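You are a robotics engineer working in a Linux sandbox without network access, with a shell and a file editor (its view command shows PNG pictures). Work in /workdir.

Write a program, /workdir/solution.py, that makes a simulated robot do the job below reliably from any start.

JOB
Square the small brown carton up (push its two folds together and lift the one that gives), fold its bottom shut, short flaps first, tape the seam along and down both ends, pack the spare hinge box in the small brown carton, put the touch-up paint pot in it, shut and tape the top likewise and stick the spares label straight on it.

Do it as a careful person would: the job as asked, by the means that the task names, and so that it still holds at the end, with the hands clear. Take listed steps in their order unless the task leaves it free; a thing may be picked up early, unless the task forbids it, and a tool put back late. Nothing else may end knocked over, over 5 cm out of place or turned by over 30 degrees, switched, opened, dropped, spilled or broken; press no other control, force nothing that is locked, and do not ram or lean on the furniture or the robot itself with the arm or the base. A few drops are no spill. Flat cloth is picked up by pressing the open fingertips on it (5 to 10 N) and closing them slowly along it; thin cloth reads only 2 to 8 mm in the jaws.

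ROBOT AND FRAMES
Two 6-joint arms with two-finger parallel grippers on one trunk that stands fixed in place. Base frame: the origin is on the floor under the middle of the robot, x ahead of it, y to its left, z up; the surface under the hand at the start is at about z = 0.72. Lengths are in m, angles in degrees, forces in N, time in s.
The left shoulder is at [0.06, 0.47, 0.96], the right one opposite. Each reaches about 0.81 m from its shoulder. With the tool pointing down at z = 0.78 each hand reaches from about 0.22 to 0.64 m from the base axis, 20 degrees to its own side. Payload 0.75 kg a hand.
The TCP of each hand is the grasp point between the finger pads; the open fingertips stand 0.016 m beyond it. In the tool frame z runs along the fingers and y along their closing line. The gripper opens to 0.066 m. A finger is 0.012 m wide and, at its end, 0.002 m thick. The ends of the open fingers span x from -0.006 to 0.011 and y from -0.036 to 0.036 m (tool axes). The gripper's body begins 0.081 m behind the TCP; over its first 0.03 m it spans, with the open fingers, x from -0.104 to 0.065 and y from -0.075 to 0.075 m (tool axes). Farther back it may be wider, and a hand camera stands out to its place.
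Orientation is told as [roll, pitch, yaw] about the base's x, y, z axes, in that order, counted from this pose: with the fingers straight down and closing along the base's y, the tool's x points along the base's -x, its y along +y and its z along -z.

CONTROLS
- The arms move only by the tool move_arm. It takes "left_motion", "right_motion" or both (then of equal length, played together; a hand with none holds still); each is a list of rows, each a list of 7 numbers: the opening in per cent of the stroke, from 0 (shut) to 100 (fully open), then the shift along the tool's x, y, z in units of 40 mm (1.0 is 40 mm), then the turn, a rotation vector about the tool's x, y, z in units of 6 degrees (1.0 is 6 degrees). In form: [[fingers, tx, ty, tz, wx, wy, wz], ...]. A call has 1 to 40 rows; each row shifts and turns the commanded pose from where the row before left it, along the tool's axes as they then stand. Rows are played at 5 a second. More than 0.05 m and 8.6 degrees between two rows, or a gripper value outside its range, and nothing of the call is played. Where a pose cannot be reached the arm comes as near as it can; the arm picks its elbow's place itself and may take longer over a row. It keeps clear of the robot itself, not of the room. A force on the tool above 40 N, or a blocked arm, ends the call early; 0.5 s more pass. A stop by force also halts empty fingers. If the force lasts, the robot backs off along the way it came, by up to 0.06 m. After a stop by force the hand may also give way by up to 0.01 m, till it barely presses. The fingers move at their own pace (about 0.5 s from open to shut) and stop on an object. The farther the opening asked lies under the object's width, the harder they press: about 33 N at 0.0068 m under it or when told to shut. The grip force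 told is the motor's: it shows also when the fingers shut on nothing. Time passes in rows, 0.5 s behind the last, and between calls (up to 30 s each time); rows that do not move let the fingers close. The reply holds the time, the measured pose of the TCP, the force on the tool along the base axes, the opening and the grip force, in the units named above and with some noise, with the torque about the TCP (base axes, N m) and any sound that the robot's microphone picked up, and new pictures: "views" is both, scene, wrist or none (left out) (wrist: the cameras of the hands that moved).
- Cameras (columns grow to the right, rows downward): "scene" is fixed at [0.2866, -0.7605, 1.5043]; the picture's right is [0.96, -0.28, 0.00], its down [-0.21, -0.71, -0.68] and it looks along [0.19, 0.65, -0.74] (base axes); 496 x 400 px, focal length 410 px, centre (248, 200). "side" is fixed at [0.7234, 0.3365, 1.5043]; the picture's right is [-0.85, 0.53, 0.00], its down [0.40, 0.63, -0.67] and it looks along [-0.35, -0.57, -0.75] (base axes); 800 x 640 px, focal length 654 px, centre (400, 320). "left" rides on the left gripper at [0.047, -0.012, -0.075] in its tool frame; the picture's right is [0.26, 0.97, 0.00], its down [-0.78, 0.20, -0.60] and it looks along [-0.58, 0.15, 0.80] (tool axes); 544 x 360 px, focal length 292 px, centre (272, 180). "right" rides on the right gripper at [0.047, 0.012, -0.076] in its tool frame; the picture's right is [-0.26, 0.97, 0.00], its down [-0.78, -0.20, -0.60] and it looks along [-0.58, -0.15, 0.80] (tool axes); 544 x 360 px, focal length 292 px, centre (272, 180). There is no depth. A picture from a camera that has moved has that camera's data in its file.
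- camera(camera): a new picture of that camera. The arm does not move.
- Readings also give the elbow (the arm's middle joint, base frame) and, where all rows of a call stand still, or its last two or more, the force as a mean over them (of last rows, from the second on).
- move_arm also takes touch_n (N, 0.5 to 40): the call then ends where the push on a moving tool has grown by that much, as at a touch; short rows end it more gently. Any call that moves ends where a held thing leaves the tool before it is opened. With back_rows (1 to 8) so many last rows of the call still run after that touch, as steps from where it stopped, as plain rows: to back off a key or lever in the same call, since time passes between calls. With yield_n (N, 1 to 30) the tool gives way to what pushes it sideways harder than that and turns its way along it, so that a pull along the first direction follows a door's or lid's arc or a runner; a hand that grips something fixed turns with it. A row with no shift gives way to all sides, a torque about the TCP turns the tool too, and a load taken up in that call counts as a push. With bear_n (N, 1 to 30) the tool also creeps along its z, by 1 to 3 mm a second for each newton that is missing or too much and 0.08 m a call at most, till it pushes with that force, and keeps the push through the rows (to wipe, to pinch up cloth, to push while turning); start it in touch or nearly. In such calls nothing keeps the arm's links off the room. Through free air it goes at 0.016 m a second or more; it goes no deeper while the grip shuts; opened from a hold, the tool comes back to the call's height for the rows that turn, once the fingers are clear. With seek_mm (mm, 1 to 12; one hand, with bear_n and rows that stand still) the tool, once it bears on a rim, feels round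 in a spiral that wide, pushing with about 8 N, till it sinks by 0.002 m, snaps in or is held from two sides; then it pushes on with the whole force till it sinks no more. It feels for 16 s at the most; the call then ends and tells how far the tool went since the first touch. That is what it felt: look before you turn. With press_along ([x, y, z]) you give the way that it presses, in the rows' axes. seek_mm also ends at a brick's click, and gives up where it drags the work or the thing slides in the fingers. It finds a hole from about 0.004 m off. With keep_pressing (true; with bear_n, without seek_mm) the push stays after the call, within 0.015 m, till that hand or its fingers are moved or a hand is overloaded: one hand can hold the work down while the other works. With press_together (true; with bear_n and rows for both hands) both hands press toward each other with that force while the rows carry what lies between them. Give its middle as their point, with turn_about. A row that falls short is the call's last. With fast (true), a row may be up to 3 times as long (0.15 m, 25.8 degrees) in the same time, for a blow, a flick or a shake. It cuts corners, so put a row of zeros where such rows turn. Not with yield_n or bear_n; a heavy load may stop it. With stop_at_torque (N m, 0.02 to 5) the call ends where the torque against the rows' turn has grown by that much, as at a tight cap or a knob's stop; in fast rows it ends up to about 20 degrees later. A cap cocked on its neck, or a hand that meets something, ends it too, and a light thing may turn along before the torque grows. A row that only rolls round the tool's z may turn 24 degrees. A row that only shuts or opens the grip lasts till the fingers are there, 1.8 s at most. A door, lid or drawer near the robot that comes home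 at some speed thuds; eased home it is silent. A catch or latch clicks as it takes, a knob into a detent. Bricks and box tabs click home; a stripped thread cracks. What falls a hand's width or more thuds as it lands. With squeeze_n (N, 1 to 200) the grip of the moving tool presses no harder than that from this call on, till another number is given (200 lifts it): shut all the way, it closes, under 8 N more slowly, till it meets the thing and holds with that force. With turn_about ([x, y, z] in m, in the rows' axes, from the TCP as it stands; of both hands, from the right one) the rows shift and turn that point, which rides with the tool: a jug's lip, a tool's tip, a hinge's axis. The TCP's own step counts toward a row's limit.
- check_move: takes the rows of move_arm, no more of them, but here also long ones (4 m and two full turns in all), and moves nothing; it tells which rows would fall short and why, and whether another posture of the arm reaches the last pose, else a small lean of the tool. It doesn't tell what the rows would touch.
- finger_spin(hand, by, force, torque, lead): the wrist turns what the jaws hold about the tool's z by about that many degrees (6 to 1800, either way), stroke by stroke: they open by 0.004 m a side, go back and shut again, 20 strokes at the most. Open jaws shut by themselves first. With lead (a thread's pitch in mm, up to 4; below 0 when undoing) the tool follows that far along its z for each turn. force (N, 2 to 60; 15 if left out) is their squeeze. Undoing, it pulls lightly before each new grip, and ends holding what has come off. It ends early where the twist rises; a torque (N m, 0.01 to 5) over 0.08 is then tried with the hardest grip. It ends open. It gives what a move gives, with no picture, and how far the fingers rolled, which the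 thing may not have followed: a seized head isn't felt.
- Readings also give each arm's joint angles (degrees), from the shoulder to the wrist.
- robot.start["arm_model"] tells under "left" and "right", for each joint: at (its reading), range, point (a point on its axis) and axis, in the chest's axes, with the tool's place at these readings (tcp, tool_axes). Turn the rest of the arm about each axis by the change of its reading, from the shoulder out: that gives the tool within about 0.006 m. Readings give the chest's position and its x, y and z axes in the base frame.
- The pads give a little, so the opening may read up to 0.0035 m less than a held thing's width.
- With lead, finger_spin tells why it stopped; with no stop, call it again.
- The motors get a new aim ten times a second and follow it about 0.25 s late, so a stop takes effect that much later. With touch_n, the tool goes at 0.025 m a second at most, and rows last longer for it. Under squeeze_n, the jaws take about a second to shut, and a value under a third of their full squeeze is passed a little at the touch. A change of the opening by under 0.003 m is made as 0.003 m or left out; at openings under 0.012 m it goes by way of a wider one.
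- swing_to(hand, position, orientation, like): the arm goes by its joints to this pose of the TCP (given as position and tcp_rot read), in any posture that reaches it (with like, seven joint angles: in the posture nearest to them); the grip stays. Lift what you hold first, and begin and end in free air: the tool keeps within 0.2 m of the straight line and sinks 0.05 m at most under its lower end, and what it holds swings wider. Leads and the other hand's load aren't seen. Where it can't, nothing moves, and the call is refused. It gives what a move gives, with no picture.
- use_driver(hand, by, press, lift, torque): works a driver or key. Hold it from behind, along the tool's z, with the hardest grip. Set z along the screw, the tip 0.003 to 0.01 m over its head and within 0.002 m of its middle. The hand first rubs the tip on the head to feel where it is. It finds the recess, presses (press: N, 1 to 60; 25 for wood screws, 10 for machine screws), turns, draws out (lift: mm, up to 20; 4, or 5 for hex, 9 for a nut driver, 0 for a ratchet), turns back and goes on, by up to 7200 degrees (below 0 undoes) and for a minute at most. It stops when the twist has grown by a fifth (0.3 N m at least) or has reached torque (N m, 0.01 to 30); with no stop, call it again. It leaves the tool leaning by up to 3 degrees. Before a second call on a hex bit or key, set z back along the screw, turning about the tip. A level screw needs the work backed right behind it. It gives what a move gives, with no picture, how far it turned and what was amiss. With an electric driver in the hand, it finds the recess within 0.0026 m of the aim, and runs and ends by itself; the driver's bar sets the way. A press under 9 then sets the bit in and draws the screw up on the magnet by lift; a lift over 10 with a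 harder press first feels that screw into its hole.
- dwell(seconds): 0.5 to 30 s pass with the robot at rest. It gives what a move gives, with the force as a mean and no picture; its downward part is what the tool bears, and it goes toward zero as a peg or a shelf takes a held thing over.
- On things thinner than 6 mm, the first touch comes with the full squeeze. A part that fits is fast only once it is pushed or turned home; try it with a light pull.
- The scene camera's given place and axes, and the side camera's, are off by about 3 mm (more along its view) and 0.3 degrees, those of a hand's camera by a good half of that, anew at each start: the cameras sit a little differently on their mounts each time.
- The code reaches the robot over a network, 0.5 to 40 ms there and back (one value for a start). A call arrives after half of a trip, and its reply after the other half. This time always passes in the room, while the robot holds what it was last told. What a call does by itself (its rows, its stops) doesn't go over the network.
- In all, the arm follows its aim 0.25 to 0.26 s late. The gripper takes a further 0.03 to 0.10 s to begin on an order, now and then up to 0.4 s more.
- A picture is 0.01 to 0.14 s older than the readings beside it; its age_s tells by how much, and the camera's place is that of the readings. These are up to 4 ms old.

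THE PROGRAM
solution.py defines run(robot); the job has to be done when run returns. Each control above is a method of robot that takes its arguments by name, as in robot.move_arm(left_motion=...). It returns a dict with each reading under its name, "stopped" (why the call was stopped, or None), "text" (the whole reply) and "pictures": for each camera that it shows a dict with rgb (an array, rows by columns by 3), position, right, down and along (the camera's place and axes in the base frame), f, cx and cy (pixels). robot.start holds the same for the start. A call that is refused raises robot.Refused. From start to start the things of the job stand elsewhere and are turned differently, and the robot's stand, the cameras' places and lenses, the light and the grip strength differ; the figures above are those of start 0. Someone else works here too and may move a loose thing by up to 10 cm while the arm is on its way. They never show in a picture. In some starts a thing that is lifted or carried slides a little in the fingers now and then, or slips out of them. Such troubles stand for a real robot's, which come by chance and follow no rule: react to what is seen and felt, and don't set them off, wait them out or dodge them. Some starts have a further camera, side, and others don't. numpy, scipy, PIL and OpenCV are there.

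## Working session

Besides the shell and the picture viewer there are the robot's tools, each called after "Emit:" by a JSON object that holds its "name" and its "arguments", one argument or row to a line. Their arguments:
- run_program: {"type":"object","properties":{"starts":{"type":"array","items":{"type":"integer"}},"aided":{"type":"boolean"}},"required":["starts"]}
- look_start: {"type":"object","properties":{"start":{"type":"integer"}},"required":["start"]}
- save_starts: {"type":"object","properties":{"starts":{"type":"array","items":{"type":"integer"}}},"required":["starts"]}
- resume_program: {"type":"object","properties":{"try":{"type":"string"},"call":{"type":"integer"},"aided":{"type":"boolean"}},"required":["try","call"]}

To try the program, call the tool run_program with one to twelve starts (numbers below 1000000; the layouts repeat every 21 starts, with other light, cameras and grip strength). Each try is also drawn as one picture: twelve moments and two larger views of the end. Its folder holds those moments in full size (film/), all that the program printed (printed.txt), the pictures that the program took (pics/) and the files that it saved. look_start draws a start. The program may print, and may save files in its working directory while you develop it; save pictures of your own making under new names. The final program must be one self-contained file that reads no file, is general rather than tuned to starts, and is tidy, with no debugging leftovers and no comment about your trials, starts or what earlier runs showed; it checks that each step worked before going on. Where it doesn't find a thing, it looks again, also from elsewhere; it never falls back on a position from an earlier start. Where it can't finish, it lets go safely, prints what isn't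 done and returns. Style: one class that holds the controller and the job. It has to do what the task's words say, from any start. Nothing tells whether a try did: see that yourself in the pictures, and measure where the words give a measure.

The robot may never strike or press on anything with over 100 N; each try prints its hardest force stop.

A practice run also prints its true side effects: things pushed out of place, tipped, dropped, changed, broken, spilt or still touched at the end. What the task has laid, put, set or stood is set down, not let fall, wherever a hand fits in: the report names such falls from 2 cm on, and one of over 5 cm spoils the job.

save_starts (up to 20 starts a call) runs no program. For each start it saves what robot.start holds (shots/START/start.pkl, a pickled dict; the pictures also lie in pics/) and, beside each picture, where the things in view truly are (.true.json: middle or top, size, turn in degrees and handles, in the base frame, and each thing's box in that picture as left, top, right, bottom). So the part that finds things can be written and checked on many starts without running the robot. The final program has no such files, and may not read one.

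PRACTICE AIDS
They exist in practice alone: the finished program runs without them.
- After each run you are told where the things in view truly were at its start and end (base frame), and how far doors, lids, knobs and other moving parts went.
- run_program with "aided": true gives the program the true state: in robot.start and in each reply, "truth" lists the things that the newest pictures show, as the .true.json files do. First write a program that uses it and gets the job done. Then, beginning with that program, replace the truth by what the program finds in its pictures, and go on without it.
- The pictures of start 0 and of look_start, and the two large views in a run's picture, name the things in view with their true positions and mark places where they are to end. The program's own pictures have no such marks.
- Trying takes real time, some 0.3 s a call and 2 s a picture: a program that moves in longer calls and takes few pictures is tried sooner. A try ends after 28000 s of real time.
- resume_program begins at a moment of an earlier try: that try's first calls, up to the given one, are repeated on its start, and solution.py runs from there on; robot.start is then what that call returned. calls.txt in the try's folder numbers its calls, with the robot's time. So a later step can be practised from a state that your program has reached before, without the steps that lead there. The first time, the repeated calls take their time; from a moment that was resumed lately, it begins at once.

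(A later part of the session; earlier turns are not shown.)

```bash
cd /workdir && cat src/a_geom.py src/b_cam.py src/c_body.py src/d_shapes.py
```

```text
"""Make up, pack, tape and label the small brown carton with two arms."""
import itertools

import cv2
import numpy as np
from scipy import ndimage
from scipy.optimize import least_squares
from scipy.spatial.transform import Rotation

HANDS = ('left', 'right')
X, Y, Z = np.eye(3)
TABLE = 0.72


# ---------------------------------------------------------------- geometry

def vec(*a):
    return np.array(a, float)


def norm(v):
    return float(np.linalg.norm(v))


def unit(v):
    v = np.asarray(v, float)
    return v / np.linalg.norm(v)


def cosd(a):
    return np.cos(np.radians(a))


def sind(a):
    return np.sin(np.radians(a))


def wrap(a, period=360.0):
    return (a + period / 2) % period - period / 2


def heading(v):
    return float(np.degrees(np.arctan2(v[1], v[0])))


def rotvec(v):
    """Rotation matrix of a rotation vector in radians."""
    return cv2.Rodrigues(np.asarray(v, float))[0]


def rot(axis, degrees):
    return rotvec(axis * (np.radians(degrees) / norm(axis)))


def log_rot(R):
    return Rotation.from_matrix(R).as_rotvec()


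def angle_between(Ra, Rb):
    return float(np.degrees(np.arccos(np.clip((np.sum(Ra * Rb) - 1) / 2, -1, 1))))


def between(a, b, share):
    """The pose at a share of the straight way from pose a to pose b."""
    return a[0] + (b[0] - a[0]) * share, a[1] @ rotvec(log_rot(a[1].T @ b[1]) * share)


def frame(z, x=None, y=None):
    """Axes with the given z, and x or y as near to the given direction as can be."""
    z = unit(z)
    if y is None:
        x = unit(np.asarray(x, float) - z * np.dot(x, z))
        return np.column_stack([x, np.cross(z, x), z])
    y = unit(np.asarray(y, float) - z * np.dot(y, z))
    return np.column_stack([np.cross(y, z), y, z])


# -------------------------------------------------------------------- arms

DOWN = np.diag([-1.0, 1.0, -1.0])
SHOULDER = {'left': vec(0.06, 0.47, 0.96), 'right': vec(0.06, -0.47, 0.96)}
JOINT_SIGN = {'left': vec(-1, 1, 1, -1, 1, -1), 'right': vec(1, 1, 1, 1, 1, 1)}
JOINT_LOW = vec(-175, -104, 2, -175, -105, -175)
JOINT_HIGH = vec(175, 70, 178, 175, 126, 175)
UPPER_ARM = vec(0.0595, 0, 0.3)
FOREARM = 0.3
WRIST_TO_TCP = 0.1998
TIP = 0.016
CAMERA_MOUNT = {
    'left': (vec(0.0468, -0.0124, -0.0753), frame([-0.577, 0.153, 0.802], x=[0.256, 0.967, 0])),
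    'right': (vec(0.0468, 0.0124, -0.0757), frame([-0.577, -0.153, 0.802], x=[-0.256, 0.967, 0])),
}


def links(hand, q, error=None):
    """TCP, tool axes, elbow and wrist at the joint readings q.

    error: joint offsets (degrees), shift (mm) and tilt (degrees) of the arm's foot, link lengths (mm).
    """
    shoulder, upper, forearm, R = SHOULDER[hand], UPPER_ARM, FOREARM, np.eye(3)
    if error is not None:
        q = q + error[:6]
        shoulder = shoulder + error[6:9] * 1e-3
        R = rotvec(np.radians([error[9], error[10], 0]))
        upper, forearm = upper + vec(error[11], 0, error[12]) * 1e-3, forearm + error[13] * 1e-3
    q = np.asarray(q, float) * JOINT_SIGN[hand]
    R = R @ rot(Z, q[0]) @ rot(Y, q[1])
    elbow = shoulder + R @ upper
    R = R @ rot(Y, q[2])
    wrist = elbow + R[:, 2] * forearm
    R = R @ rot(Z, q[3]) @ rot(Y, q[4]) @ rot(Z, q[5])
    return wrist + R[:, 2] * WRIST_TO_TCP, R, elbow, wrist


def fk(hand, q, error=None):
    return links(hand, q, error)[:2]


def corrected(hand, q, error, p, R):
    """The true pose of something on the tool that the motors read as (p, R)."""
    (p_read, R_read), (p_true, R_true) = fk(hand, q), fk(hand, q, error)
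    turn = R_true @ R_read.T
    return p_true + turn @ (p - p_read), turn @ R


def ik_all(hand, p, R):
    """Both wrist postures for a pose (elbow up); none where it is out of reach."""
    w = p - R[:, 2] * WRIST_TO_TCP - SHOULDER[hand]
    upper = norm(UPPER_ARM)
    lean = np.degrees(np.arctan2(UPPER_ARM[0], UPPER_ARM[2]))
    c = (w @ w - upper ** 2 - FOREARM ** 2) / (2 * upper * FOREARM)
    if abs(c) > 1:
        return []
    bend = np.degrees(np.arccos(c))
    q1, q3 = heading(w), bend + lean
    q2 = np.degrees(np.arctan2(np.hypot(w[0], w[1]), w[2])
                    - np.arctan2(FOREARM * sind(bend), upper + FOREARM * cosd(bend))) - lean
    M = (rot(Z, q1) @ rot(Y, q2 + q3)).T @ R
    q5 = np.degrees(np.arccos(np.clip(M[2, 2], -1, 1)))
    q4, q6 = heading(M[:, 2]), heading([-M[2, 0], M[2, 1]])
    return [vec(q1, q2, q3, q4, q5, q6) * JOINT_SIGN[hand],
            vec(q1, q2, q3, wrap(q4 + 180), -q5, wrap(q6 + 180)) * JOINT_SIGN[hand]]


def ik(hand, p, R, near, error):
    """The joint readings, in the posture nearest to near, that truly bring the tool to a pose; or None."""
    aim_p, aim_R, q = p, R, near + error[:6]
    for _ in range(3):
        choices = ik_all(hand, aim_p, aim_R)
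        if not choices:
            return None
        q = min(choices, key=lambda c: np.abs(c - q).sum())
        got_p, got_R = fk(hand, q - error[:6], error)
        aim_p, aim_R = aim_p + p - got_p, R @ got_R.T @ aim_R
    return q - error[:6]


def joint_torques(hand, q, force, point):
    """The torques with which the joints exert a force at a point given in the tool's axes."""
    def place(angles):
        p, R = fk(hand, angles)
        return p + R @ point
    here = place(q)
    return np.array([(place(q + e * 0.01) - here) @ force for e in np.eye(6)]) / np.radians(0.01)


def elbow_bend(hand, pose):
    """How far the elbow is bent at a pose. A nearly straight arm cannot press: its friction reads as a high force."""
    return next((q[2] for q in ik_all(hand, *pose)), 0.0)


def joint_margin(q):
    return min((q - JOINT_LOW).min(), (JOINT_HIGH - q).min())


# ----------------------------------------------------------------- cameras

# Where the open fingers lie in the right hand's picture, in units of the focal length from its centre.
FINGER_SHADOWS = [[(-0.3, -0.19), (-0.26, -0.06), (-0.4, 0.9), (-1.3, 0.9), (-1.3, 0.3)],
                  [(0.27, -0.36), (1.3, -0.3), (1.3, 0.9), (0.85, 0.9), (0.27, -0.2)]]


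def project(view, points):
    """Pixel coordinates (pixel centres at whole numbers) of base-frame points."""
    d = (np.asarray(points, float) - view['p']) @ view['R']
    return d[..., :2] / np.maximum(d[..., 2:], 1e-3) * view['f'] + view['c']


def rays(view, pixels):
    d = (np.asarray(pixels, float) - view['c']) / view['f']
    return np.concatenate([d, np.ones_like(d[..., :1])], -1) @ view['R'].T


def on_level(view, pixels, z):
    """Where the rays through these pixels meet the height z."""
    d = rays(view, pixels)
    return view['p'] + d * (z - view['p'][2]) / np.minimum(d[..., 2:], -1e-3)


def make_view(name, picture, q=None):
    """A picture with its camera's data, the joint readings and the mask of what the fingers leave free."""
    rgb = np.ascontiguousarray(picture['rgb'])
    view = dict(name=name, rgb=rgb, q=q, f=picture['f'], c=vec(picture['cx'], picture['cy']) - 0.5,
                p0=np.array(picture['position'], float), R0=frame(picture['along'], x=picture['right']),
                free=np.ones(rgb.shape[:2], np.uint8))
    view['p'], view['R'] = view['p0'], view['R0']
    if name in HANDS:
        mirror = vec(1 if name == 'right' else -1, 1)
        for shadow in FINGER_SHADOWS:
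            cv2.fillPoly(view['free'], [np.int32(np.array(shadow) * mirror * view['f'] + view['c'])], 0)
    return view


def camera_pose(view, error):
    """A camera's true pose, given its mounting error and, for a hand's camera, the arm's errors."""
    p, R = view['p0'], view['R0']
    if view['q'] is not None:
        p, R = corrected(view['name'], view['q'], error[6:], p, R)
    return p + R @ error[:3] * 1e-3, R @ rotvec(np.radians(error[3:6]))


def features(view):
    if 'features' not in view:
        grey = cv2.cvtColor(view['rgb'], cv2.COLOR_RGB2GRAY)
        grey = cv2.createCLAHE(2.0, (4, 4)).apply(cv2.GaussianBlur(grey, (0, 0), 0.6))
        sift = cv2.SIFT_create(1500, contrastThreshold=0.02, enable_precise_upscale=True)
        points, descriptors = sift.detectAndCompute(grey, view['free'])
        if descriptors is None:
            points, descriptors = [], np.zeros((0, 128), np.float32)
        view['features'] = (np.array([k.pt for k in points]).reshape(-1, 2),
                            np.sqrt(descriptors / (descriptors.sum(1, keepdims=True) + 1e-6)))
    return view['features']


def epipolar_error(a, b, da, db):
    """How far, in pixels, rays da from view a and db from view b miss each other."""
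    base = b['p'] - a['p']
    na, nb = np.cross(base, da), np.cross(base, db)
    spread = (np.sum((na @ b['R'][:, :2]) ** 2, -1) / b['f'] ** 2
              + np.sum((nb @ a['R'][:, :2]) ** 2, -1) / a['f'] ** 2)
    return np.sum(na * db, -1) / np.sqrt(spread + 1e-18)


def match(a, b, gate):
    """Pixel pairs that look alike in two views and lie within gate pixels of each other's epipolar line."""
    (pa, fa), (pb, fb) = features(a), features(b)
    if min(len(pa), len(pb)) < 3:
        return pa[:0], pb[:0]
    distance = np.sqrt(np.maximum(2 - 2 * fa @ fb.T, 0))
    best = distance.argmin(1)
    two = np.partition(distance, 1, axis=1)[:, :2]
    keep = (distance.argmin(0)[best] == np.arange(len(pa))) & (two[:, 0] < 0.85 * two[:, 1]) & (two[:, 0] < 0.5)
    pa, pb = pa[keep], pb[best[keep]]
    keep = np.abs(epipolar_error(a, b, rays(a, pa), rays(b, pb))) < gate
    return pa[keep], pb[keep]


def triangulate(a, b, pa, pb):
    da, db = rays(a, pa), rays(b, pb)
    n = np.cross(da, db)
    base, area = b['p'] - a['p'], np.sum(n * n, -1) + 1e-12
    ta, tb = np.sum(np.cross(base, db) * n, -1) / area, np.sum(np.cross(base, da) * n, -1) / area
    return (a['p'] + da * ta[:, None] + b['p'] + db * tb[:, None]) / 2, np.minimum(ta, tb)




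# ------------------------------------------------------------------ clearance

def hand_balls(opening):
    """Balls (x, y, z, radius) in the tool's axes that cover the gripper."""
    balls = [(0.047, 0, -0.08, 0.028), (-0.07, 0, -0.135, 0.048), (0, 0, -0.15, 0.045), (0, 0, -0.2, 0.05),
             (0, 0, -0.095, 0.035)]
    for side in (1, -1):
        y = side * opening / 2
        balls += [(0, y + side * 0.002, 0.011, 0.006), (0, y + side * 0.007, -0.008, 0.013),
                  (0, y + side * 0.014, -0.04, 0.024), (0, side * 0.05, -0.09, 0.035)]
    return np.array(balls)


def arm_balls(hand, q, error, on_tool):
    p, R, elbow, wrist = links(hand, q, error)
    forearm = [(*(wrist + (elbow - wrist) * k), 0.048) for k in (0.25, 0.5, 0.75, 1.0)]
    return np.vstack([np.column_stack([p + on_tool[:, :3] @ R.T, on_tool[:, 3]]), forearm])


def block(centre, size, yaw=0.0):
    """An obstacle: its middle, its half sizes and its axes."""
    return np.asarray(centre, float), np.asarray(size, float) / 2, rot(Z, yaw)


def gap_to_blocks(balls, blocks):
    gap = 1.0
    for centre, half, R in blocks:
        d = np.abs((balls[:, :3] - centre) @ R) - half
        gap = min(gap, (np.linalg.norm(np.maximum(d, 0), axis=1) + np.minimum(d.max(1), 0) - balls[:, 3]).min())
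    return gap


def gap_between(a, b):
    return (np.linalg.norm(a[:, None, :3] - b[None, :, :3], axis=2) - a[:, None, 3] - b[None, :, 3]).min()


# The table, the robot's plinth, its two arm columns and the mast between them.
FIXTURES = [block((0.5, 0, TABLE - 0.5), (3, 3, 1)), block((-0.025, 0, 0.73), (0.4, 1.3, 0.2)),
            block((0.06, 0.47, 0.9), (0.11, 0.11, 0.2)), block((0.06, -0.47, 0.9), (0.11, 0.11, 0.2)),
            block((-0.21, 0, 1.2), (0.08, 0.08, 0.9))]


# ------------------------------------------------------------------ the carton

# A place on the table is (x, y, heading). The lying carton's is the middle of the wall that it lies on,
# heading from its bottom to its top; the standing carton's is its middle, heading along its seam.
LONG, SHORT, WALL, CARD, FLAP = 0.24, 0.17, 0.101, 0.0035, 0.085
# How high the walls reach when the carton stands on its open flaps, and on its shut bottom.
HIGH_RIM, LOW_RIM = 0.1865, 0.103


def axes(place):
    a = vec(cosd(place[2]), sind(place[2]), 0)
    return a, np.cross(Z, a)


def at(place, along=0.0, across=0.0, height=0.0):
    a, b = axes(place)
    return vec(place[0], place[1], TABLE + height) + a * along + b * across


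def moved(place, along=0.0, across=0.0):
    return vec(*at(place, along, across)[:2], place[2])


def tube_panels(middle, R, shear, flaps):
    """The carton's walls and flaps as (corner, side, side), in the middle of the card's thickness.

    R's x runs along the tube, its y along the first long wall, its z from that wall's middle into the tube.
    flaps: for both ends, how far each wall's flap is folded in.
    """
    slant = vec(0, -cosd(shear), sind(shear)) * SHORT
    corners = [Y * LONG / 2, -Y * LONG / 2, -Y * LONG / 2 + slant, Y * LONG / 2 + slant]
    panels = []
    for k in range(4):
        start, side = corners[k], corners[(k + 1) % 4] - corners[k]
        run = unit(side)
        out = np.cross(X, run)
        start = start + out * CARD / 2
        panels.append((start - X * WALL / 2, side, X * WALL))
        for end, folds in zip((-1, 1), flaps):
            hinge = start + run * 0.001 + X * end * (WALL / 2 - CARD * (k % 2))
            panels.append((hinge, side - run * 0.002, (X * end * cosd(folds[k]) - out * sind(folds[k])) * FLAP))
    panels = np.array(panels) @ R.T
    panels[:, 0] += middle
    return panels


def lying_panels(place, shear):
    return tube_panels(at(place, height=CARD), rot(Z, place[2]), shear, np.zeros((2, 4)))


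def standing_panels(place, rim, flaps, shear=90.0):
    """flaps: how far the upper ones are folded in; the right, near, left and far one."""
    a, b = axes(place)
    middle = at(place, SHORT / 2 * cosd(shear), -SHORT / 2 * sind(shear), rim - WALL / 2)
    return tube_panels(middle, frame(b, x=Z), shear, (np.full(4, 90.0 if rim < WALL + FLAP / 2 else 0.0), flaps))


def balls_on(panels, radius=0.002):
    """Small balls all over some panels."""
    grid = np.array([(1, u, v) for u in np.linspace(0, 1, 6) for v in (0, 0.5, 1)])
    points = (grid @ panels).reshape(-1, 3)
    return np.column_stack([points, np.full(len(points), radius)])


# ------------------------------------------------------------------ hand poses

def fingertip(point, R, x=0.0, y=0.0):
    """The pose that puts the fingers' end, at (x, y) in the tool's axes, on a point."""
    return point - R @ vec(x, y, TIP), R


def leaning(toward, tilt):
    """Tool axes for a hand that points down and leans toward a side, its camera on that side."""
    return frame(-Z * cosd(tilt) - unit(toward) * sind(tilt), x=toward)


def shifted(pose, step):
    return pose[0] + step, pose[1]


def backed(pose, by):
    return shifted(pose, -pose[1][:, 2] * by)


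def both(poses, change, *arguments):
    return {hand: change(pose, *arguments) for hand, pose in poses.items()}


def ways(*stops):
    """Each hand's list of poses, from a list of {hand: pose}."""
    return {hand: [stop[hand] for stop in stops] for hand in stops[0]}


def places_between(start, end, n):
    return [start + (end - start) * k / n for k in range(n + 1)]


def balls_at(pose, opening=0.066):
    return placed_balls(pose, hand_balls(opening))


# The other things as blocks (middle, size) in the axes of their places.
BULK = {
    'box': [((0, 0, 0.021), (0.085, 0.052, 0.042))],
    'pot': [((0, 0, 0.028), (0.05, 0.05, 0.056))],
    'gun': [((0.036, 0.009, 0.029), (0.1, 0.108, 0.058)), ((0.115, -0.035, 0.029), (0.08, 0.055, 0.058)),
            ((-0.085, -0.018, 0.025), (0.137, 0.022, 0.05))],
    'feeder': [((0, 0.0264, 0.0375), (0.12, 0.118, 0.075)), ((0, -0.045, 0.075), (0.076, 0.026, 0.004))],
    'leaflet': [((0, 0.0125 * k, 0.033 + 0.066 * k), (0.42, 0.193 - 0.025 * k, 0.066)) for k in range(4)],
}


# The tape gun's axes: x from its handle toward its roller, y toward its roll, z up as it lies.
GUN_HEIGHT = 0.029
ROLLER, ROLLER_RADIUS = vec(0.141, -0.05, 0), 0.013
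GUN_GRASP = vec(-0.046, -0.018, -0.006), frame([sind(38), 0, -cosd(38)], y=-Y)
GUN_BALLS = np.array([(0.036, 0.009, 0, 0.06), (0.141, -0.05, 0, 0.03), (0.1, -0.03, 0, 0.03),
                      (-0.13, -0.018, 0, 0.025), (-0.06, -0.018, 0, 0.025)])
NOTHING = np.zeros((0, 4))


def compose(outer, inner):
    return outer[0] + outer[1] @ inner[0], outer[1] @ inner[1]


def inverse(pose):
    return -pose[1].T @ pose[0], pose[1].T


def placed_balls(pose, balls):
    return np.column_stack([pose[0] + balls[:, :3] @ pose[1].T, balls[:, 3]])


def gun_at(place, along, height, slope):
    """The gun's pose with its roller over the seam, its body rising by slope degrees from the near end."""
    a = axes(place)[0]
    x, y = a * cosd(slope) - Z * sind(slope), a * sind(slope) + Z * cosd(slope)
    R = np.column_stack([x, y, np.cross(x, y)])
    return at(place, along, 0, height) - R @ ROLLER, R
```

```bash
cd /workdir && cat src/m_ctl.py
```

```text
# ------------------------------------------------------------ the controller

# Spread of the unknowns: camera mount (mm, degrees), then the arm's errors as links() takes them.
ARM_SPREAD = vec(*[1.7] * 3, *[0.17] * 3, 1.2, 0.6, 0.8, 3, 2, 3, 3, 3, 2, 0.25, 0.25, 1.5, 1.5, 1.5)
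ERROR_SPREAD = {'left': ARM_SPREAD, 'right': ARM_SPREAD, 'scene': vec(3, 3, 6, 0.3, 0.3, 0.3)}
# The joints come to rest this far from their aim: always the same way (sag), and against their motion.
SAG = {'left': vec(0, 0.45, 0.15, 0, 0.1, 0), 'right': vec(0, 0.45, 0.15, 0, 0.1, 0)}
STIFFNESS = vec(1.3, 3.2, 3.2, 1.0, 1.0, 0.19)
FRICTION = vec(0.03, 0.65, 0.5, 0.35, 0.22, 0.18)
SURVEY = {
    'left': [(63, 16, 94, -14, 58, 2), (64, 10, 81, -21, 83, -8), (22, 40, 45, 23, 110, -53),
             (29, -16, 104, 4, 72, -68), (-4, 1, 122, 79, 85, 6), (-2, 22, 83, 75, 94, 41),
             (53, 2, 106, 4, 30, 128), (52, 12, 98, 0, 72, 40)],
    'right': [(43, -15, 108, -2, 70, 91), (31, -16, 138, 48, 33, 27), (-25, 27, 75, 72, 105, 56),
              (-49, -15, 124, 61, 102, 10), (31, 47, 40, -5, 109, -29), (54, -3, 114, -55, 94, -40),
              (-17, -33, 121, 2, 68, -97), (0, -8, 112, 0, 78, -5)],
}
PARK = vec(15, -25, 100, 0, 90, 0)
OPEN, SHUT = 100.0, 0.0
SLACK = {hand: np.zeros(3) for hand in HANDS}


class Job:
    """Controller and job. Poses are true poses (p, R) in the base frame; the arms' errors are calibrated out."""

    def __init__(self, robot):
        self.robot = robot
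        self.reply = robot.start
        self.error = {name: np.zeros(len(spread)) for name, spread in ERROR_SPREAD.items()}
        self.grip = {hand: OPEN for hand in HANDS}
        self.command, self.goal, self.trim, self.way, self.press = {}, {}, {}, {}, {}
        self.load = {hand: (0.0, np.zeros(3)) for hand in HANDS}
        self.carried = {hand: NOTHING for hand in HANDS}
        self.point = {hand: Z * TIP for hand in HANDS}
        self.blocks, self.things, self.held = {}, {}, {}
        self.unsure = set()
        for hand in HANDS:
            self.start_from_reading(hand)

    # ----- readings

    def call(self, control, **arguments):
        reply = getattr(self.robot, control)(**arguments)
        if 'left_position' in reply:
            self.reply = reply
        return reply

    def joints(self, hand):
        return np.delete(np.array(self.reply[hand + '_joint angles'], float), 2)

    def read_pose(self, hand):
        turn = Rotation.from_euler('xyz', self.reply[hand + '_tcp_rot'], degrees=True).as_matrix()
        return np.array(self.reply[hand + '_position'], float), turn @ DOWN

    def pose(self, hand):
        """Where the tool truly is."""
        return corrected(hand, self.joints(hand), self.error[hand][6:], *self.read_pose(hand))

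    def aim(self, hand):
        """Where the tool was last sent."""
        return fk(hand, self.goal[hand], self.error[hand][6:])

    def opening(self, hand):
        return self.reply[hand + '_opening']

    def force(self, hand):
        return np.array(self.reply[hand + '_wrist_force'], float)

    def start_from_reading(self, hand):
        """Rows are steps from the last command, which after a stop is known only roughly."""
        self.unsure.add(hand)
        self.command[hand] = self.read_pose(hand)
        self.goal[hand] = self.joints(hand)
        self.trim[hand] = np.zeros(6)
        self.way[hand] = np.zeros(6)
        self.press[hand] = np.zeros(3)

    def make_sure(self, hand):
        """Gives a hand in free air its command anew, as a whole pose."""
        if hand in self.unsure:
            p, R = self.command[hand]
            turn = Rotation.from_matrix(R @ DOWN).as_euler('xyz', degrees=True)
            try:
                self.call('swing_to', hand=hand, position=p.tolist(), orientation=turn.tolist(),
                          like=list(self.reply[hand + '_joint angles']))
                self.unsure.remove(hand)
            except self.robot.Refused as why:
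                print('REFUSED', why)

    # ----- motion

    def solve(self, hand, pose, near=None):
        q = ik(hand, pose[0], pose[1], self.goal[hand] if near is None else near, self.error[hand][6:])
        if q is None or joint_margin(q) < 1:
            raise RuntimeError(f'the {hand} hand cannot reach {np.round(pose[0], 3)} {q if q is None else q.round()}')
        return q

    def follow(self, lines, near, speed):
        """Joint rows {hand: q} from near along straight lines {hand: (pose, pose)}, the hands in step; they end
        with None where a pose is out of reach. Rows get shorter where a nearly straight wrist has to spin."""
        full = 1 / max(self.steps(*line, speed) for line in lines.values())
        rows, done, step = [near], 0.0, full
        while done < 1 - 1e-6:
            share = min(done + step, 1)
            row = {hand: ik(hand, *between(*line, share), rows[-1][hand], self.error[hand][6:]) for hand, line in lines.items()}
            if any(q is None for q in row.values()):
                return rows[1:] + [None]
            if step > full / 7 and max(np.abs(q - rows[-1][hand]).max() for hand, q in row.items()) > 22:
                step /= 2
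            else:
                rows, done, step = rows + [row], share, min(2 * step, full)
        return rows[1:]

    def room(self, hand, q, poses):
        """How freely, in degrees, the joints go from q through these poses; below 1 where they cannot."""
        path = [q]
        for line in zip([fk(hand, q, self.error[hand][6:])] + poses, poses):
            rows = self.follow({hand: line}, {hand: path[-1]}, 1.0)
            if rows[-1] is None:
                return -99
            path += [row[hand] for row in rows]
        return min(min(joint_margin(q), 2 + abs(q[4]), 75 - np.abs(q - last).max()) for last, q in zip([q] + path, path))

    def posture(self, hand, poses):
        """Joint readings for the first pose, in a wrist posture that lasts through the others."""
        choices = [ik(hand, *poses[0], q, self.error[hand][6:]) for q in ik_all(hand, *poses[0])]
        choices = [(self.room(hand, q, poses[1:]), q) for q in choices if q is not None]
        if not choices or max(room for room, q in choices) < 1:
            raise RuntimeError(f'the {hand} hand cannot reach {np.round(poses[0][0], 3)} {[(round(r), q.round()) for r, q in choices]}')
        return max(choices, key=lambda c: min(c[0], 15) - np.abs(c[1] - self.goal[hand]).max() / 30)[1]

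    @staticmethod
    def steps(a, b, speed):
        """How many rows the way from pose a to pose b takes; at speed 1 a row is 30 mm or 6.5 degrees."""
        return max(1, int(np.ceil(max(norm(b[0] - a[0]) / 0.03, angle_between(a[1], b[1]) / 6.5) / speed - 1e-3)))

    def by_joints(self, hand, q_from, q_to, speed=1.0):
        poses = [fk(hand, q_from + (q_to - q_from) * k / 8) for k in range(9)]
        pace = max(max(norm(b[0] - a[0]) / 0.03, angle_between(a[1], b[1]) / 6.5) for a, b in zip(poses, poses[1:]))
        n = max(1, int(np.ceil(max(pace * 8, np.abs(q_to - q_from).max() / 10) / speed)))
        return [q_from + (q_to - q_from) * k / n for k in range(1, n + 1)]

    def by_lines(self, stops, speed=1.0):
        """Joint rows along straight lines through the poses of stops {hand: poses}, the hands in step."""
        rows, now = [{hand: self.goal[hand] for hand in stops}], {hand: self.aim(hand) for hand in stops}
        for leg in range(max(len(poses) for poses in stops.values())):
            to = {hand: poses[min(leg, len(poses) - 1)] for hand, poses in stops.items()}
            rows += self.follow({hand: (now[hand], to[hand]) for hand in stops}, rows[-1], speed)
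            if rows[-1] is None or any(joint_margin(q) < 1 or np.abs(q - last[hand]).max() > 75
                                       for last, row in zip(rows, rows[1:]) for hand, q in row.items()):
                raise RuntimeError(f'a pose is out of reach {[(h, p[0].round(3), rows[-2][h].round()) for h, p in to.items()]}')
            now = to
        return {hand: [row[hand] for row in rows[1:]] for hand in stops}

    def lead(self, hand, q, press):
        """How far the soft joints must be aimed ahead to bear their load and to press (N, tool axes)."""
        weight, centre = self.load[hand]
        torques = np.zeros(6)
        if weight:
            torques += joint_torques(hand, q, Z * weight, centre)
        if press.any():
            torques += joint_torques(hand, q, fk(hand, q)[1] @ press, self.point[hand])
        return torques / STIFFNESS - SAG[hand] + self.trim[hand]

    def play(self, rows, grip=None, press=None, rest=0, gradually=False, **options):
        """Plays joint rows {hand: [q]}, aiming ahead of sag and friction. Tells whether they all ran.

        press {hand: force in the tool's axes} is reached over the first rows and lasts till it is changed.
        grip {hand: per cent} is asked for at once, or gradually over the rows.
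        """
        before, grip_before = dict(self.press), dict(self.grip)
        self.grip.update(grip or {})
        self.press.update(press or {})
        count = max(len(qs) for qs in rows.values()) + rest
        motions, states = {}, {}
        for hand, qs in rows.items():
            (p0, R0), q0, way = self.command[hand], self.goal[hand], self.way[hand]
            motions[hand], states[hand] = [], []
            for k, q in enumerate(list(qs) + [qs[-1] if len(qs) else q0] * (count - len(qs))):
                way = np.clip(way + (q - q0) / 0.3, -1, 1)
                force = before[hand] + (self.press[hand] - before[hand]) * min(1, (k + 1) / min(count, 4))
                p, R = fk(hand, q + self.lead(hand, q, force) + FRICTION * way) if len(qs) else (p0, R0)
                shift, turn = R0.T @ (p - p0), np.degrees(log_rot(R0.T @ R))
                shift, turn = shift * min(1, 0.049 / (norm(shift) + 1e-9)), turn * min(1, 8.5 / (norm(turn) + 1e-9))
                fingers = np.interp(k + 1, [0, len(qs) if gradually else 1], [grip_before[hand], self.grip[hand]])
                motions[hand].append([float(fingers), *(shift / 0.04).tolist(), *(turn / 6).tolist()])
                p0, R0, q0 = p0 + R0 @ shift, R0 @ rotvec(np.radians(turn)), q
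                states[hand].append(((p0, R0), q0, way))
        for first in range(0, count, 40):
            last = min(first + 40, count) - 1
            for hand in rows:
                self.command[hand], self.goal[hand], self.way[hand] = states[hand][last]
            reply = self.call('move_arm', **{hand + '_motion': motions[hand][first:last + 1] for hand in rows},
                              **options)
            if reply['stopped'] or 'out of reach' in reply['text']:
                for hand in HANDS if reply['stopped'] else rows:
                    self.start_from_reading(hand)
                return False
        for hand in rows:
            if np.abs(self.goal[hand] - self.joints(hand)).max() > 20:  # the wrist has taken another posture
                print('BRANCH', hand, self.goal[hand].round(), self.joints(hand).round())
                self.goal[hand] = self.solve(hand, self.aim(hand), self.joints(hand))
        return True

    def move(self, speed=1.0, left=None, right=None, push=None, **options):
        """Moves one hand or both along straight lines; each is given a pose or a list of poses.

        push {hand: force in the base's axes} is what the hands press with from now on.
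        """
        stops = {hand: way if isinstance(way, list) else [way]
                 for hand, way in zip(HANDS, (left, right)) if way is not None}
        for hand in push or {}:
            stops.setdefault(hand, [self.aim(hand)])
        press = {hand: stops[hand][-1][1].T @ force for hand, force in (push or {}).items()}
        return self.play(self.by_lines(stops, speed), press=press, **options)

    def stay(self, **push):
        """Hands in touch stay where they have got to, and press with just the given force."""
        for hand in push:
            self.goal[hand], self.way[hand], self.trim[hand] = self.joints(hand), np.zeros(6), np.zeros(6)
        return self.move(push=push, rest=1)

    def shift(self, hand, step, speed=1.0, **options):
        p, R = self.aim(hand)
        return self.move(speed, **{hand: (p + step, R)}, **options)

    def swing(self, left=None, right=None, speed=1.0, **options):
        """Moves one hand or both by their joints, in free air: to joint readings, to a pose,
        or to the first of a list of poses that are to follow."""
        rows = {}
        for hand, to in zip(HANDS, (left, right)):
            if to is not None:
                self.trim[hand] = np.zeros(6)
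                q = to if isinstance(to, np.ndarray) else self.posture(hand, to if isinstance(to, list) else [to])
                rows[hand] = self.by_joints(hand, self.goal[hand], q, speed)
        return self.play(rows, **options)

    def balls(self, hand, q):
        return arm_balls(hand, q, self.error[hand][6:], np.vstack([hand_balls(0.066), self.carried[hand]]))

    def obstacles(self, *but):
        return [one for name, blocks in self.blocks.items() if name not in but for one in blocks]

    def clearance(self, hand, q, other=None):
        """The least gap between this arm at joint readings q and the room, the things and the other arm."""
        other_hand = HANDS[hand == 'left']
        balls = self.balls(hand, q)
        return min(gap_to_blocks(balls, FIXTURES + self.obstacles()),
                   gap_between(balls, self.balls(other_hand, self.goal[other_hand] if other is None else other)))

    def route(self, hand, q_to):
        """Joint readings by way of which the arm gets to q_to with room to spare; or None."""
        q_from = self.goal[hand]
        ends = [(q, self.clearance(hand, q)) for q in (q_from, q_to)]

        def free(a, b):
            n = int(np.abs(b - a).max() / 4) + 2
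            for k in sorted(range(1, n), key=lambda k: k % 4):
                q = a + (b - a) * k / n
                need = min([0.03] + [gap - 0.004 + 0.001 * np.abs(q - end).max() for end, gap in ends])
                if self.clearance(hand, q) < need:
                    return False
            return True

        def raised(q, by):
            return np.clip(q + vec(-0.4 * by * np.sign(q[0]), -by, 0, 0, 0, 0), JOINT_LOW + 2, JOINT_HIGH - 2)

        detours = [[]] + [[raised((q_from + q_to) / 2, by)] for by in (10, 20, 35)]
        detours += [[raised(q_from, by), raised(q_to, by)] for by in (10, 20, 35, 50)]
        detours += [[vec(*PARK[:3], *q_from[3:]), vec(*PARK[:3], *q_to[3:])],
                    [raised(q_from, 20), vec(*PARK[:3], *q_from[3:]), vec(*PARK[:3], *q_to[3:]), raised(q_to, 20)]]
        random = np.random.default_rng(0)
        detours += [[raised(q + random.normal(size=6) * vec(12, 8, 15, 25, 25, 25), 20) for q in (q_from, q_to)]
                    for _ in range(150)]
        for way in detours:
            stops = [q_from]
            for q in way + [q_to]:
                a = stops[-1]
                if a[4] * q[4] < 0:  # the wrist passes its straight posture with the other joints at rest
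                    middle = a + (q - a) * a[4] / (a[4] - q[4])
                    stops += [middle + vec(0, 0, 0, 0, bend * np.sign(a[4]), 0) for bend in (14, -18)]
                stops.append(q)
            if all(free(a, b) for a, b in zip(stops, stops[1:])):
                return stops
        return None

    def travel(self, left=None, right=None, speed=1.2, **options):
        """Like swing, but round whatever is in the way; one arm after the other."""
        targets = {hand: to if isinstance(to, np.ndarray) else self.posture(hand, to if isinstance(to, list) else [to])
                   for hand, to in zip(HANDS, (left, right)) if to is not None}
        grip = options.pop('grip', {})
        for hand in sorted(targets, key=lambda hand: -self.clearance(hand, targets[hand])):
            stops = self.route(hand, targets[hand])
            if stops is None:
                raise RuntimeError(f'the {hand} arm finds no free way')
            self.trim[hand] = np.zeros(6)
            rows = []
            for a, b in zip(stops, stops[1:]):
                rows += list(np.linspace(a, b, 5)[1:]) if a[4] * b[4] < 0 else self.by_joints(hand, a, b, speed)
            if not self.play({hand: rows}, grip={hand: grip.get(hand, self.grip[hand])}, **options):
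                raise RuntimeError(f'the {hand} arm was stopped on its way')
            self.make_sure(hand)

    def settle(self, *hands, within=0.0015):
        """Makes up for what the soft joints lag behind their goal. For use in free air."""
        for _ in range(3):
            off = [hand for hand in hands if norm(self.pose(hand)[0] - self.aim(hand)[0]) > within
                   or angle_between(self.pose(hand)[1], self.aim(hand)[1]) > 1.0]
            if not off:
                break
            for hand in off:
                lag = np.clip(self.goal[hand] - self.joints(hand), -2, 2)
                lag[np.abs(lag) < 0.08] = 0
                self.trim[hand] = np.clip(self.trim[hand] + 0.9 * lag, -2, 2)
                self.way[hand] = np.clip(self.way[hand] + lag / 0.3, -1, 1)
            self.play({hand: [self.goal[hand]] for hand in off}, rest=1)

    def fingers(self, left=None, right=None, **options):
        grip = {hand: value for hand, value in zip(HANDS, (left, right)) if value is not None}
        self.play({hand: [] for hand in grip}, grip=grip, rest=3, **options)

    def let_go(self, *hands):
        self.fingers(**{hand: OPEN for hand in hands})
        self.move(0.7, **{hand: backed(self.aim(hand), 0.06) for hand in hands})

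    def withdraw(self, *hands):
        """Takes hands up and out of the way."""
        self.travel(**{hand: vec(*PARK[:3], *self.goal[hand][3:]) for hand in hands})

    # ----- cameras

    def placed(self, view):
        view['p'], view['R'] = camera_pose(view, self.error[view['name']])
        return view

    def look(self, name):
        picture = self.call('camera', camera=name)['pictures'][name]
        return self.placed(make_view(name, picture, self.joints(name) if name in HANDS else None))

    def survey(self):
        """Pictures of the table from many postures of both arms."""
        views = []
        for k, (left, right) in enumerate(zip(SURVEY['left'], SURVEY['right'])):
            self.swing(vec(*left), vec(*right), speed=1.2, rest=2)
            views += [self.look(hand) for hand in HANDS]
            if k == 3:
                views.append(self.look('scene'))
        return views

    def calibrate(self, views, extra=None):
        """Finds the errors of the arms and cameras that make the pictures agree with each other.

        extra() may give further residuals, in units of their spread, that depend on the views' poses.
        """
        names = list(ERROR_SPREAD)
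        spread = np.concatenate([ERROR_SPREAD[name] for name in names])
        cuts = np.cumsum([len(ERROR_SPREAD[name]) for name in names])[:-1]
        pairs = [(a, b, *match(a, b, 6 if extra else 50)) for a, b in itertools.combinations(views, 2)]
        pairs = [pair for pair in pairs if len(pair[2]) >= 6]

        def residuals(x):
            self.error = dict(zip(names, np.split(x, cuts)))
            for view in views:
                self.placed(view)
            misses = [epipolar_error(a, b, rays(a, pa), rays(b, pb)) for a, b, pa, pb in pairs]
            return np.concatenate(misses + [extra() if extra else []])

        x = np.concatenate([self.error[name] for name in names])
        for scale in (1, 1) if extra else (20, 10, 5, 2.5, 1.5, 1, 1):
            r = residuals(x)
            jacobian = np.array([(residuals(x + e * 1e-3) - r) / 1e-3 for e in np.eye(len(x))]).T
            step = np.zeros(len(x))
            for _ in range(8):
                weight = 1 / (1 + ((r + jacobian @ step) / scale) ** 2) ** 2 / max(scale, 1.5) ** 2
                step = -np.linalg.solve(jacobian.T @ (jacobian * weight[:, None]) + np.diag(spread ** -2.0),
                                        jacobian.T @ (weight * r) + x / spread ** 2)
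            x = x + step
        return int(np.sum(np.abs(residuals(x)) < 1.5))
```

```bash
cd /workdir && cat src/n_find.py src/p_square.py
```

```text
    # ----- finding things

    def vantage(self, hand, eye, target):
        """Joint readings that put the hand's camera at eye, looking at target; or None."""
        mount, turn = CAMERA_MOUNT[hand]
        choices = []
        for roll in range(0, 360, 15):
            R = frame(target - eye, x=rot(Z, roll) @ X) @ turn.T
            choices += [q for q in ik_all(hand, eye - R @ mount, R)
                        if joint_margin(q) > 6 and q[2] > 55 and abs(q[4]) > 15]
        choices.sort(key=lambda q: abs(q[3]) + abs(q[5]) / 2 + 60 * (q[4] < 0))
        return next((q for q in choices if self.clearance(hand, q) > 0.04), None)

    def look_at(self, target, eyes):
        """Pictures of a point: eyes {hand: [where its camera goes, from the point]}, and the scene camera's."""
        views = []
        for k in range(max(len(offsets) for offsets in eyes.values())):
            hands = []
            for hand, offsets in eyes.items():
                q = self.vantage(hand, target + offsets[k], target) if k < len(offsets) else None
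                if q is not None:
                    self.travel(**{hand: q}, grip={hand: OPEN}, rest=2)
                    hands.append(hand)
            views += [self.look(name) for name in hands + ['scene'] * (k == 0)]
        return views

    def carton_views(self, hands):
        """Pictures of the carton from two places with one free hand, or from one place with each of two."""
        target = at(self.place, 0, -0.06 * cosd(self.shear) if self.lying else 0, self.height() * 0.6)
        eyes = {'left': [vec(-0.1, 0.26, 0.34), vec(0.13, 0.3, 0.27)],
                'right': [vec(-0.1, -0.26, 0.34), vec(0.13, -0.24, 0.3)]}
        return self.look_at(target, {hand: eyes[hand][:3 - len(hands)] for hand in hands})

    def find(self, name, hand):
        """Looks for a thing from above where it was last seen."""
        target, side = at(self.things[name], height=0.03), 1 if hand == 'left' else -1
        if not self.see_thing(name, self.look_at(target, {hand: [vec(-0.1, 0, 0.3), vec(-0.02, side * 0.16, 0.27)]})):
            raise RuntimeError(f'the {name} is not to be seen')

    def height(self):
        """The height of the carton's highest edge above the table."""
        if self.lying:
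            return SHORT * sind(self.shear) + 2 * CARD
        return self.rim + CARD + FLAP * max(0.0, cosd(self.flaps).max())

    def note_carton(self):
        """Enters the carton among the obstacles."""
        height = self.height()
        if self.lying:
            skew = SHORT * cosd(self.shear)
            middle, size = at(self.place, 0, -skew / 2, height / 2), (WALL + 2 * FLAP, LONG + abs(skew), height)
        else:
            middle, size = at(self.place, 0, 0, height / 2), (LONG + 2 * CARD, SHORT + 2 * CARD, height)
        self.blocks['carton'] = [block(middle, size, self.place[2])]

    def note(self, name, place):
        """Enters a thing's place, and the thing among the obstacles."""
        self.things[name] = place
        self.blocks[name] = [block(at(place, *middle), size, place[2]) for middle, size in BULK[name]]

    def gap(self, balls):
        """The least gap between some balls and the robot's stand or the things, the carton aside."""
        return gap_to_blocks(np.vstack(balls), FIXTURES[1:] + self.obstacles('carton'))

    def roomiest(self, best, bulk, xs, ys, headings, spare_reach=None):
        """The place near the best one, give or take xs, ys and headings, where the balls bulk(place) have room
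        and the elbows have spare_reach(place) degrees to spare."""
        def merit(place):
            gaps = [self.gap([balls]) for balls in bulk(place)] + ([spare_reach(place) / 1000] if spare_reach else [])
            gaps = np.minimum(gaps, 0.02)
            return gaps.min() + 0.3 * gaps.mean() - 0.04 * norm((place - best) * vec(1, 1, 0.003))
        return max((best + step for step in itertools.product(xs, ys, headings)), key=merit)

    # ----- squaring up

    @staticmethod
    def backstop(place, off=0.0, height=0.0, roll=0.0):
        """The shut left fingers at the lying carton's left fold."""
        a, b = axes(place)
        R = rot(Z, 20) @ frame(-Z * cosd(40) - b * sind(40), x=-a) @ rot(Z, roll)
        return fingertip(at(place, -0.015, LONG / 2 + off, height), R, x=0.005, y=0.002)

    @staticmethod
    def straddle(place, across, height, tilt, finger):
        """The open right fingers astride the right fold; finger is -1 for the outer one and 1 for the inner."""
        a, b = axes(place)
        return fingertip(at(place, -0.01, across, height), frame(b * sind(tilt) - Z * cosd(tilt), x=-a), y=0.034 * finger)

    def lifter(self, place, radius, rise, tilt=32):
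        """The outer right fingertip's edge on the right fold, as that swings about the nearest crease."""
        return self.straddle(place, -LONG / 2 - radius * cosd(rise) - 0.001, CARD + radius * sind(rise) - 0.0005, tilt, -1)

    def squaring_place(self):
        """Where the flat carton and the hands at its folds have the most room."""
        def bulk(place):
            return [balls_on(lying_panels(place, 2)), balls_on(lying_panels(moved(place, 0, 0.012), 85)),
                    balls_at(self.backstop(place, 0.012), 0), balls_at(self.lifter(place, SHORT + 0.012, 0)),
                    balls_at(self.straddle(place, -LONG / 2 - SHORT - 0.02, 0.03, 30, -1))]
        return self.roomiest(vec(0.335, -0.06, 0), bulk, (0, 0.015), np.arange(-8, 5) / 100, (0, -4, 4))

    def drag_flat(self, to):
        """Slides the flat carton to a place under the fingertips of both hands."""
        def hands(place, up=0.0):
            turn = rot(Z, place[2])
            return {'left': fingertip(at(place, -0.02, 0.085, 0.008 + up), leaning(turn @ vec(-0.6, 1, 0), 22), x=0.005),
                    'right': fingertip(at(place, -0.02, -0.2, 0.011 + up), turn @ DOWN)}

        def path(via):
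            return places_between(self.place, via, 2)[1:] + places_between(via, to, 3)[1:]

        vias = [(self.place + to) / 2] + [moved(self.place, -0.02, side) for side in (0.015, -0.015)]
        via = max(vias, key=lambda via: sum(min(self.gap([balls_on(lying_panels(p, 2))]), 0.01) for p in path(via)))
        stops = [hands(place) for place in path(via)]
        self.travel(**ways(hands(self.place, 0.06), hands(self.place), *stops), grip=dict(left=OPEN, right=OPEN))
        self.move(0.6, **hands(self.place, 0.008))
        self.move(0.3, **hands(self.place), push=dict(left=-Z * 4, right=-Z * 4), rest=3)
        pull = unit(at(to) - at(self.place) + X * 1e-6) * 2 - Z * 4
        self.move(0.5, **ways(*stops), push=dict(left=pull, right=pull), rest=1)
        self.move(0.5, **ways(hands(to, 0.005), hands(to, 0.06)), push=SLACK)
        self.place = to

    def plant(self, right, roll=0.0):
        """Sets the left fingers on the table just off the left fold, and takes the right hand to the first
        of the poses that are to follow. Returns the carton's place once it is pushed against the fingers."""
        off = 0.012
        self.travel(left=[self.backstop(self.place, off + 0.02, 0.08), self.backstop(self.place, off, 0, roll)],
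                    right=[shifted(right[0], Z * 0.09)] + right, grip=dict(left=SHUT, right=OPEN))
        self.move(0.6, left=self.backstop(self.place, off, 0.012, roll), right=shifted(right[0], Z * 0.012))
        self.settle(*HANDS)
        self.move(0.2, left=self.backstop(self.place, off, -0.003, roll), right=right[0], rest=2)
        self.stay(left=-Z * 5)
        return moved(self.place, 0, off - CARD)

    def span(self):
        """The distance between the fingertips of the two hands."""
        left, right = (p + R[:, 2] * TIP for p, R in map(self.pose, HANDS))
        return norm(left - right)

    def crack(self, roll):
        """Pushes the flat carton's folds together and lifts the right one, until the tube opens.

        It opens only if the fingers' edges bear on the folds close to their creases, so the right
        fingertip takes its height from the table.
        """
        b = axes(self.place)[1]
        start = self.lifter(self.place, SHORT + 0.012, -0.8)
        place = self.plant([shifted(start, -Z * 0.003), self.lifter(self.place, 0.163, 75)], roll)
        level = Z * (self.pose('right')[0][2] - start[0][2])
        on = shifted(self.lifter(place, SHORT, self.shear), level)
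        miss = 0.0
        for _ in range(4):
            self.move(0.3, right=shifted(on, -b * 0.02 - Z * miss), push=dict(right=b * 0), rest=1)
            self.move(0.2, right=shifted(on, -Z * miss), push=dict(right=b * 4), rest=2)
            high = self.pose('right')[0][2] - on[0][2]
            if abs(high) < 0.0013:
                break
            miss += 0.8 * high
        level = level + b * np.clip((self.pose('right')[0] - on[0]) @ b, -0.008, 0.008)
        self.move(push=dict(left=-Z * 5 - b * 7, right=b * 11), rest=3)
        flat = self.span()
        self.move(0.25, right=[shifted(self.lifter(place, SHORT, rise), level) for rise in (10, 19, 27)], rest=1)
        arc = [shifted(self.lifter(place, 0.166, rise, tilt), level) for rise, tilt in ((35, 32), (50, 28), (65, 22), (78, 16))]
        if self.span() < flat - 0.004:
            self.move(0.4, right=arc[:2], push=dict(left=-Z * 5 - b * 2, right=b * 3))
            self.move(0.4, right=arc[2:], push=dict(right=b * 2))
            print('  top', self.brief(), I(self.force('left')), I(self.force('right')))
            self.move(0.6, right=arc[-2::-1], push=dict(right=b * 0))
        self.move(0.4, right=[self.lifter(place, SHORT, 14), self.lifter(place, 0.195, 10)], push=dict(left=-Z * 4, right=b * 0))
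        self.shift('right', Z * 0.08 - b * 0.01)
        self.move(0.6, left=self.backstop(place, 0.04, 0.08), push=dict(left=b * 0))
        self.place, self.shear = place, 18

    def bend_square(self):
        """Pushes the opened tube square and on as far as its creases go, after which it stays square."""
        def pushing(place, rise):
            radius, tilt = np.interp(rise, [15, 60, 90], [0.158, 0.14, 0.125]), np.interp(rise, [60, 80], [30, 45])
            return self.straddle(place, -LONG / 2 - radius * cosd(rise) - 0.002 * sind(rise), radius * sind(rise), tilt, -1)

        def bending(place, shear):
            across = -LONG / 2 - SHORT * cosd(shear) + 0.033 / sind(shear / 2) - 0.002
            return self.straddle(place, across, SHORT * sind(shear) + 0.005, 45 - 0.62 * (shear - 90), 1)

        b, first = axes(self.place)[1], max(self.shear - 4, 9)
        rises = np.linspace(first, 90, 7)
        start = shifted(pushing(self.place, first), -b * 0.03)
        place = self.plant([start] + [pushing(self.place, rise) for rise in rises] + [bending(self.place, 135)])
        self.move(0.4, right=[pushing(place, rise) for rise in rises], push=dict(right=b * 2))
        self.move(0.2, left=self.backstop(place, 0.002, 0.012), push=dict(left=-b * 2))
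        # The tube is about to lean far to the left: it goes to the right until it has room for that.
        to = self.roomiest(place, lambda p: [balls_on(lying_panels(p, shear)) for shear in (110, 135)],
                           (0,), -np.arange(14) / 100, (0,))
        self.move(0.4, left=self.backstop(to, 0.002, 0.012), right=pushing(to, 90))
        self.move(0.3, right=bending(to, 90), push=dict(right=-Z * 7 + b), rest=2)
        self.move(0.7, left=[self.backstop(to, 0.03, 0.06), self.backstop(to, 0.1, 0.28)], push=dict(left=b * 0))
        self.move(0.4, right=[bending(to, shear) for shear in (100, 110, 120, 128, 135)], push=dict(right=-Z * 7 + b * 2))
        self.call('dwell', seconds=6)
        self.move(0.4, right=[bending(to, shear) for shear in (125, 115, 105, 100)], push=dict(right=-Z * 2))
        self.move(0.3, right=backed(bending(to, 95), 0.03), push=dict(right=b * 0))
        self.shift('right', Z * 0.05 - b * 0.03)
        self.place, self.shear = moved(to, 0, -0.005), 90

    def square_up(self):
        rolls = itertools.cycle((0, -10, 10))
        for _ in range(5):
            if self.shear > 78:
                return
            to = self.squaring_place()
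            if self.shear > 8:
                self.bend_square()
            elif norm(at(to) - at(self.place)) > 0.012 or abs(to[2] - self.place[2]) > 3:
                self.drag_flat(to)
            else:
                self.crack(next(rolls))
            self.see_carton(*HANDS)
        raise RuntimeError('the carton does not stay square')

    # ----- moving the carton between the hands

    def slide(self, to, side, half, height):
        """Slides the carton to a place between the fingertips of both hands, on its walls that lie half away
        from its middle; side is the heading of the left one, from the carton's."""
        def hands(place, off=0.0):
            out = rot(Z, place[2] + side) @ X
            return {hand: fingertip(at(place, height=height) + out * sign * (half + off), leaning(out * sign, 42), x=-0.005)
                    for hand, sign in zip(HANDS, (1, -1))}

        def pressing(place):
            out = rot(Z, place[2] + side) @ X
            return dict(left=-out * 3, right=out * 3)

        stops = [hands(place) for place in places_between(self.place, to, 4)]
        wide = hands(self.place, 0.02)
        self.travel(**ways(both(wide, backed, 0.08), wide, *stops), grip=dict(left=OPEN, right=OPEN))
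        self.move(0.7, **wide)
        self.move(0.3, **stops[0], push=pressing(self.place), rest=2)
        self.move(0.5, **ways(*stops[1:]), push=pressing(to), rest=1)
        self.move(0.6, **ways(hands(to, 0.02), both(hands(to, 0.02), backed, 0.08)), push=SLACK)
        self.place = to

    @staticmethod
    def pinching(middle, out, half, lean, tilt):
        """Both hands' open fingertips on two opposite walls: the left one's faces out. The fingers point a
        little toward lean, and lie side by side across it."""
        poses = {}
        for hand, sign in zip(HANDS, (1, -1)):
            R, edge = frame(-sign * out * cosd(tilt) + lean * sind(tilt), x=-lean), 0.005 * np.clip(tilt / 5, -1, 1)
            poses[hand] = fingertip(middle + out * sign * half - lean * edge, R, x=edge)
        return poses

    def pinch_and_turn(self, stops, half, force):
        """Takes the carton between both hands through stops (middle, out, lean, tilt) and lets it go."""
        def hands(stop, off=0.0):
            return self.pinching(stop[0], stop[1], half + off, *stop[2:])

        def pressing(stop):
            return dict(left=-stop[1] * force, right=stop[1] * force)

        wide = hands(stops[0], 0.022)
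        self.travel(**ways(both(wide, shifted, Z * 0.1), wide, *map(hands, stops)), grip=dict(left=OPEN, right=OPEN))
        self.move(0.7, **wide)
        self.settle(*HANDS)
        self.move(0.3, **hands(stops[0]))
        self.move(push=pressing(stops[0]), rest=4)
        for stop in stops[1:]:
            self.move(0.5, **hands(stop), push=pressing(stop))
        self.move(push=SLACK, rest=3)
        wide = hands(stops[-1], 0.025)
        self.move(0.4, **wide)
        self.move(**both(wide, shifted, Z * 0.12))

    def pinched_bulk(self, stop, half):
        """Balls on the hands at a stop of pinch_and_turn."""
        return np.vstack([balls_at(pose) for pose in self.pinching(stop[0], stop[1], half, *stop[2:]).values()])

    def stand_up(self):
        """Stands the square tube on its top flaps."""
        half = LONG / 2 + CARD

        def taking(place):
            a, b = axes(place)
            return at(place, 0, -SHORT / 2 * cosd(self.shear), SHORT / 2 + CARD + 0.008), b, a, 10

        def rolled(place, height, roll):
            a, b = axes(place)
            return at(place, height=height), b, rot(b, roll) @ a, 10

        def lying_bulk(place):
            return [balls_on(lying_panels(place, 90)), self.pinched_bulk(taking(place), half + 0.015)]

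        def rolling(place):
            return [rolled(place, 0.2, roll) for roll in (15, 50, 90)] + [
                rolled(place, FLAP + WALL / 2 + up, 90) for up in (0.02, 0)]

        def rolling_bulk(place):
            tubes = [tube_panels(middle - np.cross(lean, out) * SHORT / 2, frame(np.cross(lean, out), x=lean), 90,
                                 np.zeros((2, 4))) for middle, out, lean, _ in rolling(place)]
            return [balls_on(np.vstack(tubes)), self.pinched_bulk(rolling(place)[-1], half + 0.02)]

        ys = np.arange(-9, 4) / 100
        to = self.roomiest(vec(0.335, -0.06, 0), lying_bulk, (0, 0.015), ys, (0,))
        if self.gap(lying_bulk(self.place)) < min(self.gap(lying_bulk(to)), 0.015) - 0.008 or abs(self.place[2]) > 12:
            self.slide(to, 90, half, 0.035)
            self.see_carton(*HANDS)
        end = self.roomiest(vec(0.36, -0.07, 0), rolling_bulk, (-0.01, 0, 0.015), ys, (0,))
        first = taking(self.place)
        self.pinch_and_turn([first, (first[0] + Z * 0.06, *first[1:])] + rolling(end), half, 10)
        self.lying, self.place, self.rim, self.flaps = False, end - vec(0, 0, 90), HIGH_RIM, np.zeros(4)
```

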